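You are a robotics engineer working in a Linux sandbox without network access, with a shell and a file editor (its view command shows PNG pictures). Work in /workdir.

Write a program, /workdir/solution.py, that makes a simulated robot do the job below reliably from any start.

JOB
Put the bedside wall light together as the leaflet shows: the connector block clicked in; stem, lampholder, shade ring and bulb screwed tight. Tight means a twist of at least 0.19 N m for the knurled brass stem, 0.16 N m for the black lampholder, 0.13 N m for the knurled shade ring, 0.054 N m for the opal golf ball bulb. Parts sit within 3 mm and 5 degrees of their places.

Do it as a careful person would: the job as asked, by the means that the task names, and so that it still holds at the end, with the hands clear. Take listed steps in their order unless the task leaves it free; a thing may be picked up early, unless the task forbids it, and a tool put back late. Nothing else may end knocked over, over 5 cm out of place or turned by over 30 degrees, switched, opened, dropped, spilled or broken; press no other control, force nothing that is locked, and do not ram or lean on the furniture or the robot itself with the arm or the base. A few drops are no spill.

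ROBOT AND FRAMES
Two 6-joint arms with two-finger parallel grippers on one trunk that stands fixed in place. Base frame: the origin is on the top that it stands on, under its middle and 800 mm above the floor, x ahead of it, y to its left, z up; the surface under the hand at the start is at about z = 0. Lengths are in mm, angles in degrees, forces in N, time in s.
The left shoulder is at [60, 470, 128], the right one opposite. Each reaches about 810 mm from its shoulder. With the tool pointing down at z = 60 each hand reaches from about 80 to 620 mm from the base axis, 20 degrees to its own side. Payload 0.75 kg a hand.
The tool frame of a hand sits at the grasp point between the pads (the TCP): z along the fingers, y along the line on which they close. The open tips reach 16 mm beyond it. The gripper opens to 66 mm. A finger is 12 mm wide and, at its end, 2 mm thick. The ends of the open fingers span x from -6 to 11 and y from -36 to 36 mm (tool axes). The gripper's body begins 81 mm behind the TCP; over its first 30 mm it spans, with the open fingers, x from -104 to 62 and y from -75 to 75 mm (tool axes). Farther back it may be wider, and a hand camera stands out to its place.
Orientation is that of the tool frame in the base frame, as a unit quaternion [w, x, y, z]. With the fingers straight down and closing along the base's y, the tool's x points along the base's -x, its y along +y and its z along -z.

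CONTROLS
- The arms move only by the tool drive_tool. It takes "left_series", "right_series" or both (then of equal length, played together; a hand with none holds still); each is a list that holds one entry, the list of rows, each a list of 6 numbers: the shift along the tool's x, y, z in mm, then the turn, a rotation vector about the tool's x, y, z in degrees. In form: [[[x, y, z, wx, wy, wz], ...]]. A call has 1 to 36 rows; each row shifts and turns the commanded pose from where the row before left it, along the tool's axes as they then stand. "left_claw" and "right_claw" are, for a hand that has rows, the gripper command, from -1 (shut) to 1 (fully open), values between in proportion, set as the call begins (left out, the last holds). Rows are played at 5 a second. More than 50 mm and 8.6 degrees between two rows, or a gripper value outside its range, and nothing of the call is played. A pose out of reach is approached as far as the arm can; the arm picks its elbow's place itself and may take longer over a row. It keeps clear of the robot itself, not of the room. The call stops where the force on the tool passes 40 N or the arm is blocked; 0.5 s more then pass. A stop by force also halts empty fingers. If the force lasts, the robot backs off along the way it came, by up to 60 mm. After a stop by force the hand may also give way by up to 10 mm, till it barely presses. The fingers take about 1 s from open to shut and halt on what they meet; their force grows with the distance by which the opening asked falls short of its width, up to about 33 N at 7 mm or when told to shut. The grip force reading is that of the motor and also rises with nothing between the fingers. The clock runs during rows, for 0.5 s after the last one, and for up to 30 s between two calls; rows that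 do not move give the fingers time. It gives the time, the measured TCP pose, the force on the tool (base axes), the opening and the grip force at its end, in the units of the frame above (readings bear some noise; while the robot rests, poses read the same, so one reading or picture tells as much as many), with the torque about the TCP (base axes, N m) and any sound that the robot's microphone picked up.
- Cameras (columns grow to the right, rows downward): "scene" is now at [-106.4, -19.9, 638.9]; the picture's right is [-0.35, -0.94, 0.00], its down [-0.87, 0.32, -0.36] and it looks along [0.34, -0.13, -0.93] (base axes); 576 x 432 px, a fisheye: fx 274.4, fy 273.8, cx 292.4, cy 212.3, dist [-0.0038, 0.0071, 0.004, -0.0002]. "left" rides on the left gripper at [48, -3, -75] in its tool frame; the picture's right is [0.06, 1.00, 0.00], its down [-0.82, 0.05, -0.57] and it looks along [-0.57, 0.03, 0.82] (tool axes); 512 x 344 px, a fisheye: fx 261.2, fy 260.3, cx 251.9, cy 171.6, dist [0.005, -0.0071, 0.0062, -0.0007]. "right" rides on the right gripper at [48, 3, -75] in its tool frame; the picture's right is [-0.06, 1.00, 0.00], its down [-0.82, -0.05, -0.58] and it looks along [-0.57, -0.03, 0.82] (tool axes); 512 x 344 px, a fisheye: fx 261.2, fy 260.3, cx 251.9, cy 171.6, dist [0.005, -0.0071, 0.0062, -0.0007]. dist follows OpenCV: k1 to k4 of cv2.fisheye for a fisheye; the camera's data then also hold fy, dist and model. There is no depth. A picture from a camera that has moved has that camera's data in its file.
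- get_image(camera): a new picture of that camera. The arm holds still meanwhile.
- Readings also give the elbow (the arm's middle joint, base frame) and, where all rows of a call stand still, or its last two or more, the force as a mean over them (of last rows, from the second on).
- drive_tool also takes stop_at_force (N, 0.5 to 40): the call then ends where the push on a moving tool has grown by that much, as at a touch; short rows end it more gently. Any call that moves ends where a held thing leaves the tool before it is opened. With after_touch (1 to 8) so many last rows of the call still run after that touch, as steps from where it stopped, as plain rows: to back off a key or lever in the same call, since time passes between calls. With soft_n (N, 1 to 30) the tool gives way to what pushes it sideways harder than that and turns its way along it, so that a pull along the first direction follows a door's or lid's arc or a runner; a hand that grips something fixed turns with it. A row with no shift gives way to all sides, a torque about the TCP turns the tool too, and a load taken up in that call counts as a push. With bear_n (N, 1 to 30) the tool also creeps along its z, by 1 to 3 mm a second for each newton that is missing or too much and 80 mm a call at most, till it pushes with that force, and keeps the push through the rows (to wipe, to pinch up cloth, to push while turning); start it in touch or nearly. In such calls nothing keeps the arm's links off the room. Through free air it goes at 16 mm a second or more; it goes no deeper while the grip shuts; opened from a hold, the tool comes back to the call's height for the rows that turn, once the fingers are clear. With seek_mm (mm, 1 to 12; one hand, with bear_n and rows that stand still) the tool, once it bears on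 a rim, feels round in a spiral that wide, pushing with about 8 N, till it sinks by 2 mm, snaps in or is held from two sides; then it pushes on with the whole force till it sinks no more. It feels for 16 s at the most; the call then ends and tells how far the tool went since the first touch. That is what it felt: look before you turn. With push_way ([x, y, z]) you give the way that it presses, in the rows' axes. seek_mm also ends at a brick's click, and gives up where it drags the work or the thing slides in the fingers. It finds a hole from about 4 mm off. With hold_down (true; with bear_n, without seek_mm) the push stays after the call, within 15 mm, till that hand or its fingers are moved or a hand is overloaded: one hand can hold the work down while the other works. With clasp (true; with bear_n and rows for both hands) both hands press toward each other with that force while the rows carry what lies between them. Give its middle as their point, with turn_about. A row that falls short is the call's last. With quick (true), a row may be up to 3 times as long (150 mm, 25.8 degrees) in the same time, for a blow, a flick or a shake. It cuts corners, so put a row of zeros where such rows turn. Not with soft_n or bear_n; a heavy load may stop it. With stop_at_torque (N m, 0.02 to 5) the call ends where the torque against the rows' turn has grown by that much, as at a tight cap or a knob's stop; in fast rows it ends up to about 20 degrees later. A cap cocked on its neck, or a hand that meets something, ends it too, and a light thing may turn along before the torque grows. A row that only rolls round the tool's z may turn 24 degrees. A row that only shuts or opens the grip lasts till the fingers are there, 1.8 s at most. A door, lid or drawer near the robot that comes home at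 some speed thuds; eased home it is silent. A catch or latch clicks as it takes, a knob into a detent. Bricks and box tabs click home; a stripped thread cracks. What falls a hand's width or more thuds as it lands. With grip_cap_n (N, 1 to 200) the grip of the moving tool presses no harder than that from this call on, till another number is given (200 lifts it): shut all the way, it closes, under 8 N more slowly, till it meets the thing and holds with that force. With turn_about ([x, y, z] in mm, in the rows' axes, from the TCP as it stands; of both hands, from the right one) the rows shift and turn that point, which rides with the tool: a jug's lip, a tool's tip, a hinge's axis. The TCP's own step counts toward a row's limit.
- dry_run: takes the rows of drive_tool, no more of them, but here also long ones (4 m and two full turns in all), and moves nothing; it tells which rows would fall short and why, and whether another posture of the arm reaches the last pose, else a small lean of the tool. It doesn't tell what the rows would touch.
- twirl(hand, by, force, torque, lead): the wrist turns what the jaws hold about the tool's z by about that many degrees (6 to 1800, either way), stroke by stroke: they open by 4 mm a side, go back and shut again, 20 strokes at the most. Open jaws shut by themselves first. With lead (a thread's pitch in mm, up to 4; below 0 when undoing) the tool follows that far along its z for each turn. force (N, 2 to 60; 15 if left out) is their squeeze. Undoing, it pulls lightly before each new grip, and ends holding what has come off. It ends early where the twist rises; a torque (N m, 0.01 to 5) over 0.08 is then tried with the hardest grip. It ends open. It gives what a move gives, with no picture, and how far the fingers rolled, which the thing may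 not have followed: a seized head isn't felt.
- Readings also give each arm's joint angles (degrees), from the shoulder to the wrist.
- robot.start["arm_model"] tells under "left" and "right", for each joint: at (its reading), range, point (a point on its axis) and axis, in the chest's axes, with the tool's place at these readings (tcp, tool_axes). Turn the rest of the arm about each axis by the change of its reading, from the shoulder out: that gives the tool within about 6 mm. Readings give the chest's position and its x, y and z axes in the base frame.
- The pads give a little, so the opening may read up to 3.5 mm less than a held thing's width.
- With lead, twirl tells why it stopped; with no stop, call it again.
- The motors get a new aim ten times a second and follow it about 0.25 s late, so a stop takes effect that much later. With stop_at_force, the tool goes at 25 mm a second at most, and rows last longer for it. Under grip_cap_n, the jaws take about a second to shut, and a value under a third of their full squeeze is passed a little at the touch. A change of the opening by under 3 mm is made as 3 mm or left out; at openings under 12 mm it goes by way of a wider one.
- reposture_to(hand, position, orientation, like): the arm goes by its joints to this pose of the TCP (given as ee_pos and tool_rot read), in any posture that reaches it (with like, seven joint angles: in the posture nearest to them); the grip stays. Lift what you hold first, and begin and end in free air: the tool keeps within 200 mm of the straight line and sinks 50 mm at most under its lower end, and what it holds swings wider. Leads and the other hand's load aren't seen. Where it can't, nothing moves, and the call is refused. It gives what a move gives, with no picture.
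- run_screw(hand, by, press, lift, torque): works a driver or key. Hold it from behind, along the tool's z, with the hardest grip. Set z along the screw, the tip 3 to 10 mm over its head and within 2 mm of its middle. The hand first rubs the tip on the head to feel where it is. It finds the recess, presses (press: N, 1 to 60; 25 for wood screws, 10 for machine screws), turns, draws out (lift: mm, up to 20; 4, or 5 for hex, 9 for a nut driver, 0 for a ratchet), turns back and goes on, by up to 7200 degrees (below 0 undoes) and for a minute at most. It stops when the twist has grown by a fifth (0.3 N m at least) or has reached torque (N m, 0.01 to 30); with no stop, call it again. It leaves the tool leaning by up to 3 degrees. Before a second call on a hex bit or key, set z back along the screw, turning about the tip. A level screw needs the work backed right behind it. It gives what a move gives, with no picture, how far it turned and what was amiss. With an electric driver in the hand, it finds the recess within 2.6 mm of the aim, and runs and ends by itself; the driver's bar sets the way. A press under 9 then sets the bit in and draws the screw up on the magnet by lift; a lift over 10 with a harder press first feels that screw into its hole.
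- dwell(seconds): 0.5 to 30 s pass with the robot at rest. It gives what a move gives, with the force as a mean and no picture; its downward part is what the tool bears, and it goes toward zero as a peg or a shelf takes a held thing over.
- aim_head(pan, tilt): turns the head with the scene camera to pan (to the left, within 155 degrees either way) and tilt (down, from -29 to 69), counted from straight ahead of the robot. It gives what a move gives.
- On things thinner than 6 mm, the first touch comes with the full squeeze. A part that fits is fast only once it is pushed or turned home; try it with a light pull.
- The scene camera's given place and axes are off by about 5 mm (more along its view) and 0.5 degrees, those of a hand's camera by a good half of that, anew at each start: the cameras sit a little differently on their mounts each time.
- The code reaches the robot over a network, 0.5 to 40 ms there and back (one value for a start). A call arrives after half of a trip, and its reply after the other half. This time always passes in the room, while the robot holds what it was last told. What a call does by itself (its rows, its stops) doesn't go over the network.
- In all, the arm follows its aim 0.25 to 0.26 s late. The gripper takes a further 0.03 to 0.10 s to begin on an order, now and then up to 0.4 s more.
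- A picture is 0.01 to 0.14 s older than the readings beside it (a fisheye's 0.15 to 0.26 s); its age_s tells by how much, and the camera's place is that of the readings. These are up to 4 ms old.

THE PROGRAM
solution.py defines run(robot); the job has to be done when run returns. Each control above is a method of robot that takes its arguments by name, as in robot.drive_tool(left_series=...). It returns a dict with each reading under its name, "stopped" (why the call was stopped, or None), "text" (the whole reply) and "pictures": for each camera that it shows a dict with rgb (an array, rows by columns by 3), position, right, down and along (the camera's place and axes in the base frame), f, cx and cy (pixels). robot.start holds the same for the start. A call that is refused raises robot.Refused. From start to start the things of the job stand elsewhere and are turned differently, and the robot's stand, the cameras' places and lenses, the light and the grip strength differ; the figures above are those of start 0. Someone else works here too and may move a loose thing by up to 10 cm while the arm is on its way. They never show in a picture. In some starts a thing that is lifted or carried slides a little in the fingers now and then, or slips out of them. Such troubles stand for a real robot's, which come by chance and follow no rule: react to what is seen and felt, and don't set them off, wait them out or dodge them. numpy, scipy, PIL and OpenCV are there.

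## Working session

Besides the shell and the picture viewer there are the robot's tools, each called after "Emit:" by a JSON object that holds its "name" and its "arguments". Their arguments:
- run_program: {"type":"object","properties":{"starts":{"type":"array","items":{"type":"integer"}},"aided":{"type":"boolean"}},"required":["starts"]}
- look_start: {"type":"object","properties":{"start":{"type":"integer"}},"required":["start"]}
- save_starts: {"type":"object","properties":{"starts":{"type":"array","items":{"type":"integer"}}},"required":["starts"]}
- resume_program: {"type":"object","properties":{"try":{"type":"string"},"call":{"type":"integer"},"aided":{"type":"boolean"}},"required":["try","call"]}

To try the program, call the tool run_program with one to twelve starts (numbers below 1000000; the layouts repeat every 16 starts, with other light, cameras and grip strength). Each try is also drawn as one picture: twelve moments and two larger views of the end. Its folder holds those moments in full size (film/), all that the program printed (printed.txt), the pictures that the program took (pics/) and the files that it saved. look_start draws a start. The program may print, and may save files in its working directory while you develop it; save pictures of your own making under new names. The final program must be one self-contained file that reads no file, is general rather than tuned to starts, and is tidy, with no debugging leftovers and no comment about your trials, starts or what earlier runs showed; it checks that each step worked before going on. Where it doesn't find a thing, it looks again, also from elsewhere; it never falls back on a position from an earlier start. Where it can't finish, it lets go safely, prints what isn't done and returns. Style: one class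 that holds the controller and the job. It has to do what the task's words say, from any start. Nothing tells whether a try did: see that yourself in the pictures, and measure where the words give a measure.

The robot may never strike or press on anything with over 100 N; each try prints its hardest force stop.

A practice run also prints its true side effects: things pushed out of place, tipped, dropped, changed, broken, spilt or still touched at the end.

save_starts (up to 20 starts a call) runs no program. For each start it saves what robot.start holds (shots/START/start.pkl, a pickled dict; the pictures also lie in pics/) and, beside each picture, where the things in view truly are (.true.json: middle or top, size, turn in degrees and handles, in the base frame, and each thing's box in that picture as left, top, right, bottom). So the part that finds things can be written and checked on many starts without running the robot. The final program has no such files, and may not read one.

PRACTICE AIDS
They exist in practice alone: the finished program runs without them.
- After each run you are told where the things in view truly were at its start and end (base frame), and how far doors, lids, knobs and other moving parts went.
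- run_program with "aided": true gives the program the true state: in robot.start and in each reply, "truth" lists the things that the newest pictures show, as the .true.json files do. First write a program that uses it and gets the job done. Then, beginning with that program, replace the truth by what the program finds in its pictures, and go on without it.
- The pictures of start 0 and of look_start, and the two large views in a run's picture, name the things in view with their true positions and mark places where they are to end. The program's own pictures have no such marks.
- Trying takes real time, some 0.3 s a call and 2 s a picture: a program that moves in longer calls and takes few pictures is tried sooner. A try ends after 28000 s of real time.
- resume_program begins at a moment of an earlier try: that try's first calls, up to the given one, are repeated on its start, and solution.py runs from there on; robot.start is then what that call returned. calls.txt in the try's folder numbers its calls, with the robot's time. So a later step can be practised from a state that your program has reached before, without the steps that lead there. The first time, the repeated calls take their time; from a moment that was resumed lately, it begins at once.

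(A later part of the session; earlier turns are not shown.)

Emit:
{"name": "run_program", "arguments": {"starts": [117,118,119,120,121,122,123,124,125,126], "aided": true}}

```text
start 117: the program ran to its end; ended at 1342 s after 644 calls; force stops 0; side effects: none; picture: runs/041_start117/film.png
truly, at the start (base frame, mm): brass wall light cover middle [306.0, 285.0, 25.0], turned -84.0 degrees; brass lampholder cup middle [377.0, 217.0, 20.0], turned -7.0 degrees; enamel dish shade middle [355.0, -105.0, 25.0], turned -90.0 degrees; lever connector block middle [206.0, 187.0, 19.0], turned -164.0 degrees; knurled brass stem middle [229.0, 271.0, 25.0], turned 144.0 degrees; black lampholder middle [429.0, 350.0, 31.0], turned 45.0 degrees; knurled shade ring middle [230.0, -70.0, 19.0], turned -90.0 degrees; opal golf ball bulb middle [444.0, -395.0, 18.0], turned 140.0 degrees; oak wall light pattress middle [310.0, 90.0, 40.0], turned -90.0 degrees; wall kit board middle [310.0, 90.0, 14.0], turned -90.0 degrees; drill driver chuck middle [387.0, 510.0, 208.0], turned to -0.0 degrees (shut 0.0, open 360.0); arbor press ram middle [525.0, -230.0, 190.0], slid to -0.0 (shut 0.0, open 40.0); bedside wall light leaflet middle [563.0, 88.0, 133.0], turned -89.0 degrees; drill driver trigger middle [482.0, 510.0, 160.0], slid to -0.0 (shut 0.0, open 8.0); drill driver middle [495.0, 510.0, 144.0], turned 90.0 degrees; dowel joint block middle [525.0, -230.0, 50.0], turned -90.0 degrees
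truly, at the end (base frame, mm): brass wall light cover middle [312.0, 88.0, 43.0], turned -90.0 degrees; brass lampholder cup middle [311.0, 89.0, 104.0], turned -31.0 degrees; enamel dish shade middle [312.0, 88.0, 132.0], turned -24.0 degrees; knurled brass stem middle [311.0, 89.0, 83.0], turned 10.0 degrees; black lampholder middle [311.0, 89.0, 124.0], turned -179.0 degrees; knurled shade ring middle [311.0, 89.0, 129.0], turned 79.0 degrees; opal golf ball bulb middle [311.0, 89.0, 169.0], turned 49.0 degrees; glue gun switch middle [300.0, -520.0, 149.0], turned to -8.0 degrees (shut -8.0, open 8.0); glue gun trigger middle [291.0, -504.0, 85.0], slid to -0.0 (shut 0.0, open 12.0); glue gun middle [286.0, -496.0, 73.0], turned -150.0 degrees; oak wall light pattress middle [311.0, 89.0, 40.0], turned -91.0 degrees; wall kit board middle [311.0, 89.0, 14.0], turned -90.0 degrees
truly, parts that move: drill driver chuck turns from 0 (shut) to 360 (open) degrees: -0 at the start, -0 to -0 on the way, -0 at the end; arbor press ram slides from 0 (shut) to 40 (open) mm: -0 at the start, -0 to -0 on the way, -0 at the end; drill driver trigger slides from 0 (shut) to 8 (open) mm: -0 at the start, -0 to -0 on the way, -0 at the end; glue gun trigger slides from 0 (shut) to 12 (open) mm: -0 at the start, -0 to -0 on the way, -0 at the end; arbor press lever turns from 0 (shut) to 100 (open) degrees: -0 at the start, -0 to -0 on the way, -0 at the end; glue gun switch turns from -8 (shut) to 8 (open) degrees: -8 at the start, -8 to -8 on the way, -8 at the end; laser level switch turns from -8 (shut) to 8 (open) degrees: -8 at the start, -8 to -8 on the way, -8 at the end; fluted dowel slides from 0 (shut) to 25 (open) mm: 0 at the start, 0 to 0 on the way, 0 at the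 end
connector block: fitted
brass cover: fitted
stem: fitted
cup: fitted
lampholder: fitted
shade: fitted
shade ring: fitted
bulb: fitted
The wall light is put together.

start 118: the program ran to its end; ended at 1332 s after 604 calls; force stops 0; side effects: none; picture: runs/041_start118/film.png
truly, at the start (base frame, mm): brass wall light cover middle [245.0, 200.0, 25.0], turned -90.0 degrees; brass lampholder cup middle [367.0, 92.0, 20.0], turned 90.0 degrees; enamel dish shade middle [305.0, -205.0, 25.0], turned -90.0 degrees; lever connector block middle [158.0, 21.0, 19.0], turned 0.0 degrees; knurled brass stem middle [184.0, -33.0, 25.0], turned -107.0 degrees; black lampholder middle [324.0, 199.0, 31.0], turned -129.0 degrees; knurled shade ring middle [116.0, -153.0, 17.0], turned -110.0 degrees; opal golf ball bulb middle [390.0, -375.0, 35.0], turned 145.0 degrees; arbor press ram middle [475.0, -330.0, 190.0], slid to -0.0 (shut 0.0, open 40.0); dowel joint block middle [475.0, -330.0, 50.0], turned -90.0 degrees; oak wall light pattress middle [260.0, -10.0, 40.0], turned -90.0 degrees; arbor press lever middle [525.0, -378.0, 308.0], turned to -0.0 degrees (shut 0.0, open 100.0); bedside wall light leaflet middle [528.0, -26.0, 133.0], turned -88.0 degrees; wall kit board middle [260.0, -10.0, 14.0], turned -90.0 degrees; drill driver chuck middle [337.0, 410.0, 208.0], turned to -0.0 degrees (shut 0.0, open 360.0); laser level switch middle [540.0, 300.0, 88.0], turned to -8.0 degrees (shut -8.0, open 8.0)
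truly, at the end (base frame, mm): brass wall light cover middle [259.0, -12.0, 43.0], turned -90.0 degrees; enamel dish shade middle [260.0, -11.0, 132.0], turned 97.0 degrees; knurled brass stem middle [260.0, -11.0, 83.0], turned 73.0 degrees; black lampholder middle [260.0, -11.0, 124.0], turned -162.0 degrees; knurled shade ring middle [260.0, -11.0, 129.0], turned -76.0 degrees; opal golf ball bulb middle [260.0, -11.0, 169.0], turned -118.0 degrees; drill driver chuck middle [337.0, 410.0, 208.0], turned to -0.0 degrees (shut 0.0, open 360.0); oak wall light pattress middle [260.0, -11.0, 40.0], turned -90.0 degrees; wall kit board middle [260.0, -11.0, 14.0], turned -90.0 degrees; glue gun switch middle [250.0, -620.0, 149.0], turned to -8.0 degrees (shut -8.0, open 8.0); drill driver trigger middle [432.0, 410.0, 160.0], slid to -0.0 (shut 0.0, open 8.0)
truly, parts that move: arbor press ram slides from 0 (shut) to 40 (open) mm: -0 at the start, -0 to -0 on the way, -0 at the end; arbor press lever turns from 0 (shut) to 100 (open) degrees: -0 at the start, -0 to -0 on the way, -0 at the end; drill driver chuck turns from 0 (shut) to 360 (open) degrees: -0 at the start, -0 to -0 on the way, -0 at the end; laser level switch turns from -8 (shut) to 8 (open) degrees: -8 at the start, -8 to -8 on the way, -8 at the end; glue gun switch turns from -8 (shut) to 8 (open) degrees: -8 at the start, -8 to -8 on the way, -8 at the end; drill driver battery release button slides from 0 (shut) to 4 (open) mm: -0 at the start, -0 to -0 on the way, -0 at the end; drill driver trigger slides from 0 (shut) to 8 (open) mm: -0 at the start, -0 to -0 on the way, -0 at the end; fluted dowel slides from 0 (shut) to 25 (open) mm: 0 at the start, 0 to 0 on the way, 0 at the end
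connector block: fitted
brass cover: fitted
stem: fitted
cup: fitted
lampholder: fitted
shade: fitted
shade ring: fitted
bulb: fitted
The wall light is put together.

start 119: the program ran to its end; ended at 1277 s after 581 calls; force stops 0; side effects: none; picture: runs/041_start119/film.png
truly, at the start (base frame, mm): brass wall light cover middle [253.0, 237.0, 25.0], turned -75.0 degrees; brass lampholder cup middle [253.0, 114.0, 20.0], turned 41.0 degrees; enamel dish shade middle [305.0, -205.0, 25.0], turned -90.0 degrees; lever connector block middle [183.0, -55.0, 19.0], turned 6.0 degrees; knurled brass stem middle [162.0, 205.0, 25.0], turned 67.0 degrees; black lampholder middle [345.0, -57.0, 31.0], turned -65.0 degrees; knurled shade ring middle [114.0, -157.0, 16.0], turned -120.0 degrees; opal golf ball bulb middle [292.0, -316.0, 30.0], turned 56.0 degrees; oak wall light pattress middle [260.0, -10.0, 40.0], turned -90.0 degrees; drill driver chuck middle [337.0, 410.0, 208.0], turned to -0.0 degrees (shut 0.0, open 360.0); wall kit board middle [260.0, -10.0, 14.0], turned -90.0 degrees; bedside wall light leaflet middle [535.0, -6.0, 133.0], turned -89.0 degrees; arbor press ram middle [475.0, -330.0, 190.0], slid to -0.0 (shut 0.0, open 40.0); drill driver trigger middle [432.0, 410.0, 160.0], slid to -0.0 (shut 0.0, open 8.0); drill driver direction switch middle [462.0, 406.0, 175.0], slid to 0.0 (shut 0.0, open 8.0); drill driver middle [445.0, 410.0, 144.0], turned 90.0 degrees
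truly, at the end (base frame, mm): brass wall light cover middle [260.0, -12.0, 43.0], turned -90.0 degrees; enamel dish shade middle [259.0, -11.0, 132.0], turned 80.0 degrees; knurled brass stem middle [259.0, -11.0, 83.0], turned -67.0 degrees; black lampholder middle [259.0, -11.0, 124.0], turned -31.0 degrees; knurled shade ring middle [259.0, -11.0, 129.0], turned -87.0 degrees; opal golf ball bulb middle [259.0, -11.0, 169.0], turned -30.0 degrees; drill driver chuck middle [337.0, 410.0, 208.0], turned to -0.0 degrees (shut 0.0, open 360.0); oak wall light pattress middle [259.0, -11.0, 40.0], turned -90.0 degrees; glue gun switch middle [250.0, -620.0, 149.0], turned to -8.0 degrees (shut -8.0, open 8.0); glue gun trigger middle [241.0, -604.0, 85.0], slid to -0.0 (shut 0.0, open 12.0); wall kit board middle [260.0, -10.0, 14.0], turned -90.0 degrees
truly, parts that move: drill driver chuck turns from 0 (shut) to 360 (open) degrees: -0 at the start, -0 to -0 on the way, -0 at the end; arbor press ram slides from 0 (shut) to 40 (open) mm: -0 at the start, -0 to -0 on the way, -0 at the end; drill driver trigger slides from 0 (shut) to 8 (open) mm: -0 at the start, -0 to -0 on the way, -0 at the end; drill driver direction switch slides from 0 (shut) to 8 (open) mm: 0 at the start, 0 to 0 on the way, 0 at the end; drill driver battery release button slides from 0 (shut) to 4 (open) mm: -0 at the start, -0 to -0 on the way, -0 at the end; glue gun switch turns from -8 (shut) to 8 (open) degrees: -8 at the start, -8 to -8 on the way, -8 at the end; arbor press lever turns from 0 (shut) to 100 (open) degrees: -0 at the start, -0 to -0 on the way, -0 at the end; laser level switch turns from -8 (shut) to 8 (open) degrees: -8 at the start, -8 to -8 on the way, -8 at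 the end
connector block: fitted
brass cover: fitted
stem: fitted
cup: fitted
lampholder: fitted
shade: fitted
shade ring: fitted
bulb: fitted
The wall light is put together.

start 120: the program ran to its end; ended at 1428 s after 673 calls; force stops 0; side effects: none; picture: runs/041_start120/film.png
truly, at the start (base frame, mm): brass wall light cover middle [295.0, 250.0, 25.0], turned -90.0 degrees; brass lampholder cup middle [410.0, 58.0, 20.0], turned -89.0 degrees; enamel dish shade middle [355.0, -155.0, 25.0], turned -90.0 degrees; lever connector block middle [210.0, 223.0, 19.0], turned 25.0 degrees; knurled brass stem middle [237.0, 83.0, 25.0], turned -155.0 degrees; black lampholder middle [371.0, 278.0, 31.0], turned 139.0 degrees; knurled shade ring middle [196.0, -111.0, 19.0], turned 37.0 degrees; opal golf ball bulb middle [310.0, -319.0, 27.0], turned -150.0 degrees; arbor press ram middle [525.0, -280.0, 190.0], slid to -0.0 (shut 0.0, open 40.0); oak wall light pattress middle [310.0, 40.0, 40.0], turned -90.0 degrees; fluted dowel middle [525.0, -280.0, 82.0], slid to 0.0 (shut 0.0, open 25.0); wall kit board middle [310.0, 40.0, 14.0], turned -90.0 degrees; drill driver chuck middle [387.0, 460.0, 208.0], turned to -0.0 degrees (shut 0.0, open 360.0); dowel joint block middle [525.0, -280.0, 50.0], turned -90.0 degrees; arbor press lever middle [575.0, -328.0, 308.0], turned to -0.0 degrees (shut 0.0, open 100.0); bedside wall light leaflet middle [568.0, 58.0, 133.0], turned -90.0 degrees
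truly, at the end (base frame, mm): brass wall light cover middle [312.0, 38.0, 43.0], turned 89.0 degrees; brass lampholder cup middle [311.0, 39.0, 104.0], turned -114.0 degrees; enamel dish shade middle [312.0, 38.0, 132.0], turned 41.0 degrees; knurled brass stem middle [311.0, 38.0, 83.0], turned 0.0 degrees; black lampholder middle [311.0, 38.0, 124.0], turned -71.0 degrees; knurled shade ring middle [311.0, 38.0, 129.0], turned -36.0 degrees; opal golf ball bulb middle [311.0, 38.0, 169.0], turned -170.0 degrees; glue gun switch middle [300.0, -570.0, 149.0], turned to -8.0 degrees (shut -8.0, open 8.0); glue gun trigger middle [291.0, -554.0, 85.0], slid to -0.0 (shut 0.0, open 12.0); drill driver chuck middle [387.0, 460.0, 208.0], turned to -0.0 degrees (shut 0.0, open 360.0); glue gun middle [286.0, -546.0, 73.0], turned -150.0 degrees
truly, parts that move: arbor press ram slides from 0 (shut) to 40 (open) mm: -0 at the start, -0 to -0 on the way, -0 at the end; fluted dowel slides from 0 (shut) to 25 (open) mm: 0 at the start, 0 to 0 on the way, 0 at the end; drill driver chuck turns from 0 (shut) to 360 (open) degrees: -0 at the start, -0 to -0 on the way, -0 at the end; arbor press lever turns from 0 (shut) to 100 (open) degrees: -0 at the start, -0 to -0 on the way, -0 at the end; drill driver trigger slides from 0 (shut) to 8 (open) mm: -0 at the start, -0 to -0 on the way, -0 at the end; glue gun switch turns from -8 (shut) to 8 (open) degrees: -8 at the start, -8 to -8 on the way, -8 at the end; glue gun trigger slides from 0 (shut) to 12 (open) mm: -0 at the start, -0 to -0 on the way, -0 at the end; drill driver direction switch slides from 0 (shut) to 8 (open) mm: 0 at the start, 0 to 0 on the way, 0 at the end
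connector block: fitted
brass cover: fitted
stem: fitted
cup: fitted
lampholder: fitted
shade: it has been moved
shade: fitted
shade ring: fitted
bulb: fitted
The wall light is put together.

start 121: the program ran to its end; ended at 1318 s after 616 calls; force stops 0; side effects: none; picture: runs/041_start121/film.png
truly, at the start (base frame, mm): brass wall light cover middle [350.0, 190.0, 25.0], turned 8.0 degrees; brass lampholder cup middle [408.0, 73.0, 20.0], turned -44.0 degrees; enamel dish shade middle [355.0, -155.0, 25.0], turned -90.0 degrees; lever connector block middle [236.0, 67.0, 19.0], turned 140.0 degrees; knurled brass stem middle [236.0, 136.0, 25.0], turned 37.0 degrees; black lampholder middle [427.0, 260.0, 31.0], turned -97.0 degrees; knurled shade ring middle [193.0, -110.0, 19.0], turned -123.0 degrees; opal golf ball bulb middle [325.0, -298.0, 35.0], turned -171.0 degrees; arbor press ram middle [525.0, -280.0, 190.0], slid to -0.0 (shut 0.0, open 40.0); oak wall light pattress middle [310.0, 40.0, 40.0], turned -90.0 degrees; wall kit board middle [310.0, 40.0, 14.0], turned -90.0 degrees; dowel joint block middle [525.0, -280.0, 50.0], turned -90.0 degrees; bedside wall light leaflet middle [566.0, 49.0, 133.0], turned -90.0 degrees; drill driver chuck middle [387.0, 460.0, 208.0], turned to -0.0 degrees (shut 0.0, open 360.0); arbor press lever middle [575.0, -328.0, 308.0], turned to -0.0 degrees (shut 0.0, open 100.0); drill driver trigger middle [482.0, 460.0, 160.0], slid to -0.0 (shut 0.0, open 8.0)
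truly, at the end (base frame, mm): brass wall light cover middle [310.0, 39.0, 43.0], turned -91.0 degrees; enamel dish shade middle [311.0, 39.0, 132.0], turned 51.0 degrees; knurled brass stem middle [310.0, 40.0, 83.0], turned -31.0 degrees; black lampholder middle [310.0, 40.0, 124.0], turned -47.0 degrees; knurled shade ring middle [310.0, 40.0, 129.0], turned 175.0 degrees; opal golf ball bulb middle [310.0, 40.0, 169.0], turned -73.0 degrees; glue gun switch middle [300.0, -570.0, 149.0], turned to -8.0 degrees (shut -8.0, open 8.0); drill driver chuck middle [387.0, 460.0, 208.0], turned to -0.0 degrees (shut 0.0, open 360.0); oak wall light pattress middle [310.0, 40.0, 40.0], turned -91.0 degrees; wall kit board middle [310.0, 39.0, 14.0], turned -90.0 degrees
truly, parts that move: arbor press ram slides from 0 (shut) to 40 (open) mm: -0 at the start, -0 to -0 on the way, -0 at the end; drill driver chuck turns from 0 (shut) to 360 (open) degrees: -0 at the start, -0 to -0 on the way, -0 at the end; arbor press lever turns from 0 (shut) to 100 (open) degrees: -0 at the start, -0 to -0 on the way, -0 at the end; drill driver trigger slides from 0 (shut) to 8 (open) mm: -0 at the start, -0 to -0 on the way, -0 at the end; glue gun switch turns from -8 (shut) to 8 (open) degrees: -8 at the start, -8 to -8 on the way, -8 at the end; glue gun trigger slides from 0 (shut) to 12 (open) mm: -0 at the start, -0 to -0 on the way, -0 at the end; drill driver battery release button slides from 0 (shut) to 4 (open) mm: -0 at the start, -0 to -0 on the way, -0 at the end; laser level switch turns from -8 (shut) to 8 (open) degrees: -8 at the start, -8 to -8 on the way, -8 at the end
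connector block: fitted
brass cover: fitted
stem: fitted
cup: fitted
lampholder: fitted
shade: fitted
shade ring: fitted
bulb: fitted
The wall light is put together.

start 122: the program ran to its end; ended at 1357 s after 614 calls; force stops 0; side effects: none; picture: runs/041_start122/film.png
truly, at the start (base frame, mm): brass wall light cover middle [245.0, 200.0, 25.0], turned -90.0 degrees; brass lampholder cup middle [354.0, -29.0, 20.0], turned 3.0 degrees; enamel dish shade middle [305.0, -205.0, 25.0], turned -90.0 degrees; lever connector block middle [171.0, 110.0, 19.0], turned -10.0 degrees; knurled brass stem middle [180.0, 275.0, 24.0], turned 3.0 degrees; black lampholder middle [371.0, 69.0, 31.0], turned -60.0 degrees; knurled shade ring middle [145.0, -155.0, 19.0], turned -40.0 degrees; opal golf ball bulb middle [364.0, -356.0, 30.0], turned -81.0 degrees; oak wall light pattress middle [260.0, -10.0, 40.0], turned -90.0 degrees; bedside wall light leaflet middle [525.0, 6.0, 133.0], turned -90.0 degrees; wall kit board middle [260.0, -10.0, 14.0], turned -90.0 degrees; drill driver chuck middle [337.0, 410.0, 208.0], turned to -0.0 degrees (shut 0.0, open 360.0); arbor press ram middle [475.0, -330.0, 190.0], slid to -0.0 (shut 0.0, open 40.0); drill driver trigger middle [432.0, 410.0, 160.0], slid to -0.0 (shut 0.0, open 8.0); drill driver direction switch middle [462.0, 406.0, 175.0], slid to 0.0 (shut 0.0, open 8.0); drill driver middle [445.0, 410.0, 144.0], turned 90.0 degrees
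truly, at the end (base frame, mm): brass wall light cover middle [260.0, -11.0, 43.0], turned -91.0 degrees; enamel dish shade middle [259.0, -10.0, 132.0], turned 105.0 degrees; knurled brass stem middle [259.0, -11.0, 83.0], turned -155.0 degrees; black lampholder middle [259.0, -11.0, 124.0], turned 174.0 degrees; knurled shade ring middle [259.0, -11.0, 129.0], turned 87.0 degrees; opal golf ball bulb middle [259.0, -11.0, 169.0], turned 21.0 degrees; drill driver chuck middle [337.0, 410.0, 208.0], turned to -0.0 degrees (shut 0.0, open 360.0); oak wall light pattress middle [259.0, -11.0, 40.0], turned -90.0 degrees; glue gun switch middle [250.0, -620.0, 149.0], turned to -8.0 degrees (shut -8.0, open 8.0); wall kit board middle [260.0, -10.0, 14.0], turned -90.0 degrees
truly, parts that move: drill driver chuck turns from 0 (shut) to 360 (open) degrees: -0 at the start, -0 to -0 on the way, -0 at the end; arbor press ram slides from 0 (shut) to 40 (open) mm: -0 at the start, -0 to -0 on the way, -0 at the end; drill driver trigger slides from 0 (shut) to 8 (open) mm: -0 at the start, -0 to -0 on the way, -0 at the end; drill driver direction switch slides from 0 (shut) to 8 (open) mm: 0 at the start, 0 to 0 on the way, 0 at the end; drill driver battery release button slides from 0 (shut) to 4 (open) mm: -0 at the start, -0 to -0 on the way, -0 at the end; arbor press lever turns from 0 (shut) to 100 (open) degrees: -0 at the start, -0 to -0 on the way, -0 at the end; glue gun switch turns from -8 (shut) to 8 (open) degrees: -8 at the start, -8 to -8 on the way, -8 at the end; laser level switch turns from -8 (shut) to 8 (open) degrees: -8 at the start, -8 to -8 on the way, -8 at the end
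connector block: fitted
brass cover: fitted
stem: fitted
cup: it slipped out of the fingers
cup: fitted
lampholder: fitted
shade: fitted
shade ring: fitted
bulb: fitted
The wall light is put together.

start 123: the program ran to its end; ended at 1366 s after 636 calls; force stops 0; side effects: none; picture: runs/041_start123/film.png
truly, at the start (base frame, mm): brass wall light cover middle [307.0, 212.0, 25.0], turned 83.0 degrees; brass lampholder cup middle [428.0, 205.0, 20.0], turned 93.0 degrees; enamel dish shade middle [355.0, -155.0, 25.0], turned -90.0 degrees; lever connector block middle [289.0, 307.0, 19.0], turned -2.0 degrees; knurled brass stem middle [227.0, 140.0, 24.0], turned 46.0 degrees; black lampholder middle [392.0, 289.0, 31.0], turned -126.0 degrees; knurled shade ring middle [243.0, -88.0, 19.0], turned -76.0 degrees; opal golf ball bulb middle [321.0, -312.0, 30.0], turned -91.0 degrees; oak wall light pattress middle [310.0, 40.0, 40.0], turned -90.0 degrees; wall kit board middle [310.0, 40.0, 14.0], turned -90.0 degrees; arbor press ram middle [525.0, -280.0, 190.0], slid to -0.0 (shut 0.0, open 40.0); bedside wall light leaflet middle [581.0, 64.0, 133.0], turned -87.0 degrees; drill driver chuck middle [387.0, 460.0, 208.0], turned to -0.0 degrees (shut 0.0, open 360.0); dowel joint block middle [525.0, -280.0, 50.0], turned -90.0 degrees; arbor press lever middle [575.0, -328.0, 308.0], turned to -0.0 degrees (shut 0.0, open 100.0); drill driver trigger middle [482.0, 460.0, 160.0], slid to -0.0 (shut 0.0, open 8.0)
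truly, at the end (base frame, mm): brass wall light cover middle [310.0, 40.0, 43.0], turned 89.0 degrees; brass lampholder cup middle [310.0, 41.0, 104.0], turned -173.0 degrees; enamel dish shade middle [309.0, 40.0, 132.0], turned -99.0 degrees; knurled brass stem middle [310.0, 40.0, 83.0], turned -33.0 degrees; black lampholder middle [310.0, 40.0, 124.0], turned -22.0 degrees; knurled shade ring middle [310.0, 40.0, 129.0], turned 168.0 degrees; opal golf ball bulb middle [310.0, 40.0, 169.0], turned 179.0 degrees; glue gun switch middle [300.0, -570.0, 149.0], turned to -8.0 degrees (shut -8.0, open 8.0); drill driver chuck middle [387.0, 460.0, 208.0], turned to -0.0 degrees (shut 0.0, open 360.0); glue gun middle [286.0, -546.0, 73.0], turned -150.0 degrees; oak wall light pattress middle [310.0, 40.0, 40.0], turned -91.0 degrees
truly, parts that move: arbor press ram slides from 0 (shut) to 40 (open) mm: -0 at the start, -0 to -0 on the way, -0 at the end; drill driver chuck turns from 0 (shut) to 360 (open) degrees: -0 at the start, -0 to -0 on the way, -0 at the end; arbor press lever turns from 0 (shut) to 100 (open) degrees: -0 at the start, -0 to -0 on the way, -0 at the end; drill driver trigger slides from 0 (shut) to 8 (open) mm: -0 at the start, -0 to -0 on the way, -0 at the end; drill driver direction switch slides from 0 (shut) to 8 (open) mm: 0 at the start, 0 to 0 on the way, 0 at the end; glue gun switch turns from -8 (shut) to 8 (open) degrees: -8 at the start, -8 to -8 on the way, -8 at the end; laser level switch turns from -8 (shut) to 8 (open) degrees: -8 at the start, -8 to -8 on the way, -8 at the end; fluted dowel slides from 0 (shut) to 25 (open) mm: 0 at the start, 0 to 0 on the way, 0 at the end
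connector block: fitted
brass cover: fitted
stem: fitted
cup: fitted
lampholder: fitted
shade: fitted
shade ring: fitted
bulb: fitted
The wall light is put together.

start 124: the program ran to its end; ended at 1691 s after 868 calls; force stops 0; side effects: none; picture: runs/041_start124/film.png
truly, at the start (base frame, mm): brass wall light cover middle [365.0, 42.0, 25.0], turned -83.0 degrees; brass lampholder cup middle [225.0, 176.0, 20.0], turned 83.0 degrees; enamel dish shade middle [288.0, -191.0, 25.0], turned 86.0 degrees; lever connector block middle [164.0, 19.0, 19.0], turned -169.0 degrees; knurled brass stem middle [171.0, 279.0, 25.0], turned -9.0 degrees; black lampholder middle [366.0, 241.0, 31.0], turned -54.0 degrees; knurled shade ring middle [129.0, -145.0, 19.0], turned 144.0 degrees; opal golf ball bulb middle [391.0, -322.0, 29.0], turned -73.0 degrees; arbor press ram middle [475.0, -330.0, 190.0], slid to -0.0 (shut 0.0, open 40.0); drill driver chuck middle [337.0, 410.0, 208.0], turned to -0.0 degrees (shut 0.0, open 360.0); oak wall light pattress middle [260.0, -10.0, 40.0], turned -90.0 degrees; wall kit board middle [260.0, -10.0, 14.0], turned -90.0 degrees; fluted dowel middle [475.0, -330.0, 82.0], slid to 0.0 (shut 0.0, open 25.0); drill driver trigger middle [432.0, 410.0, 160.0], slid to -0.0 (shut 0.0, open 8.0); drill driver direction switch middle [462.0, 406.0, 175.0], slid to 0.0 (shut 0.0, open 8.0); bedside wall light leaflet middle [535.0, 15.0, 133.0], turned -88.0 degrees
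truly, at the end (base frame, mm): brass wall light cover middle [261.0, -10.0, 43.0], turned -90.0 degrees; brass lampholder cup middle [261.0, -10.0, 104.0], turned 78.0 degrees; enamel dish shade middle [260.0, -10.0, 132.0], turned 79.0 degrees; knurled brass stem middle [260.0, -10.0, 83.0], turned -53.0 degrees; black lampholder middle [260.0, -10.0, 124.0], turned 173.0 degrees; knurled shade ring middle [260.0, -10.0, 129.0], turned -78.0 degrees; opal golf ball bulb middle [260.0, -10.0, 169.0], turned -106.0 degrees; drill driver chuck middle [337.0, 410.0, 208.0], turned to -0.0 degrees (shut 0.0, open 360.0); glue gun switch middle [250.0, -620.0, 149.0], turned to -8.0 degrees (shut -8.0, open 8.0); oak wall light pattress middle [260.0, -10.0, 40.0], turned -90.0 degrees; wall kit board middle [260.0, -10.0, 14.0], turned -90.0 degrees; glue gun middle [236.0, -596.0, 73.0], turned -150.0 degrees; drill driver trigger middle [432.0, 410.0, 160.0], slid to -0.0 (shut 0.0, open 8.0)
truly, parts that move: arbor press ram slides from 0 (shut) to 40 (open) mm: -0 at the start, -0 to -0 on the way, -0 at the end; drill driver chuck turns from 0 (shut) to 360 (open) degrees: -0 at the start, -0 to -0 on the way, -0 at the end; fluted dowel slides from 0 (shut) to 25 (open) mm: 0 at the start, 0 to 0 on the way, 0 at the end; drill driver trigger slides from 0 (shut) to 8 (open) mm: -0 at the start, -0 to -0 on the way, -0 at the end; drill driver direction switch slides from 0 (shut) to 8 (open) mm: 0 at the start, 0 to 0 on the way, 0 at the end; drill driver battery release button slides from 0 (shut) to 4 (open) mm: -0 at the start, -0 to -0 on the way, -0 at the end; glue gun switch turns from -8 (shut) to 8 (open) degrees: -8 at the start, -8 to -8 on the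 way, -8 at the end; arbor press lever turns from 0 (shut) to 100 (open) degrees: -0 at the start, -0 to -0 on the way, -0 at the end
connector block: fitted
brass cover: it has been moved
brass cover: it does not go in
brass cover: it does not go in
brass cover: fitted
stem: fitted
cup: fitted
lampholder: fitted
shade: fitted
shade ring: fitted
bulb: fitted
The wall light is put together.

start 125: the program ran to its end; ended at 1350 s after 623 calls; force stops 0; side effects: none; picture: runs/041_start125/film.png
truly, at the start (base frame, mm): brass wall light cover middle [305.0, 283.0, 25.0], turned -114.0 degrees; brass lampholder cup middle [398.0, 99.0, 20.0], turned -118.0 degrees; enamel dish shade middle [355.0, -105.0, 25.0], turned -90.0 degrees; lever connector block middle [213.0, 373.0, 19.0], turned 156.0 degrees; knurled brass stem middle [221.0, 303.0, 25.0], turned 166.0 degrees; black lampholder middle [397.0, 276.0, 31.0], turned 143.0 degrees; knurled shade ring middle [216.0, 1.0, 19.0], turned -179.0 degrees; opal golf ball bulb middle [333.0, -413.0, 18.0], turned 149.0 degrees; spare battery release button middle [511.0, -525.0, 65.0], slid to -0.0 (shut 0.0, open 4.0); spare battery middle [570.0, -525.0, 77.0], turned -90.0 degrees; battery charger middle [570.0, -540.0, 25.0], turned -90.0 degrees; glue gun switch middle [300.0, -520.0, 149.0], turned to -8.0 degrees (shut -8.0, open 8.0); glue stick middle [346.0, -599.0, 125.0], turned -150.0 degrees; battery charger plug middle [550.0, -693.0, 140.0], turned 180.0 degrees; arbor press lever middle [575.0, -278.0, 308.0], turned to -0.0 degrees (shut 0.0, open 100.0); arbor press ram middle [525.0, -230.0, 190.0], slid to -0.0 (shut 0.0, open 40.0)
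truly, at the end (base frame, mm): brass wall light cover middle [311.0, 89.0, 43.0], turned -90.0 degrees; brass lampholder cup middle [311.0, 90.0, 104.0], turned -161.0 degrees; enamel dish shade middle [310.0, 90.0, 132.0], turned -23.0 degrees; knurled brass stem middle [310.0, 90.0, 83.0], turned -84.0 degrees; black lampholder middle [310.0, 90.0, 124.0], turned -13.0 degrees; knurled shade ring middle [310.0, 90.0, 129.0], turned -2.0 degrees; opal golf ball bulb middle [310.0, 90.0, 169.0], turned 44.0 degrees; glue gun switch middle [300.0, -520.0, 149.0], turned to -8.0 degrees (shut -8.0, open 8.0); glue gun trigger middle [291.0, -504.0, 85.0], slid to -0.0 (shut 0.0, open 12.0); oak wall light pattress middle [310.0, 90.0, 40.0], turned -90.0 degrees; glue gun middle [286.0, -496.0, 73.0], turned -150.0 degrees; wall kit board middle [310.0, 90.0, 14.0], turned -90.0 degrees
truly, parts that move: spare battery release button slides from 0 (shut) to 4 (open) mm: -0 at the start, -0 to -0 on the way, -0 at the end; glue gun switch turns from -8 (shut) to 8 (open) degrees: -8 at the start, -8 to -8 on the way, -8 at the end; arbor press lever turns from 0 (shut) to 100 (open) degrees: -0 at the start, -0 to -0 on the way, -0 at the end; arbor press ram slides from 0 (shut) to 40 (open) mm: -0 at the start, -0 to -0 on the way, -0 at the end; drill driver chuck turns from 0 (shut) to 360 (open) degrees: -0 at the start, -0 to -0 on the way, -0 at the end; fluted dowel slides from 0 (shut) to 25 (open) mm: 0 at the start, 0 to 0 on the way, 0 at the end; laser level switch turns from -8 (shut) to 8 (open) degrees: -8 at the start, -8 to -8 on the way, -8 at the end; drill driver battery release button slides from 0 (shut) to 4 (open) mm: -0 at the start, -0 to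 -0 on the way, -0 at the end
connector block: fitted
brass cover: fitted
stem: fitted
cup: fitted
lampholder: fitted
shade: fitted
shade ring: fitted
bulb: fitted
The wall light is put together.

start 126: the simulator could not run this start; take another
```

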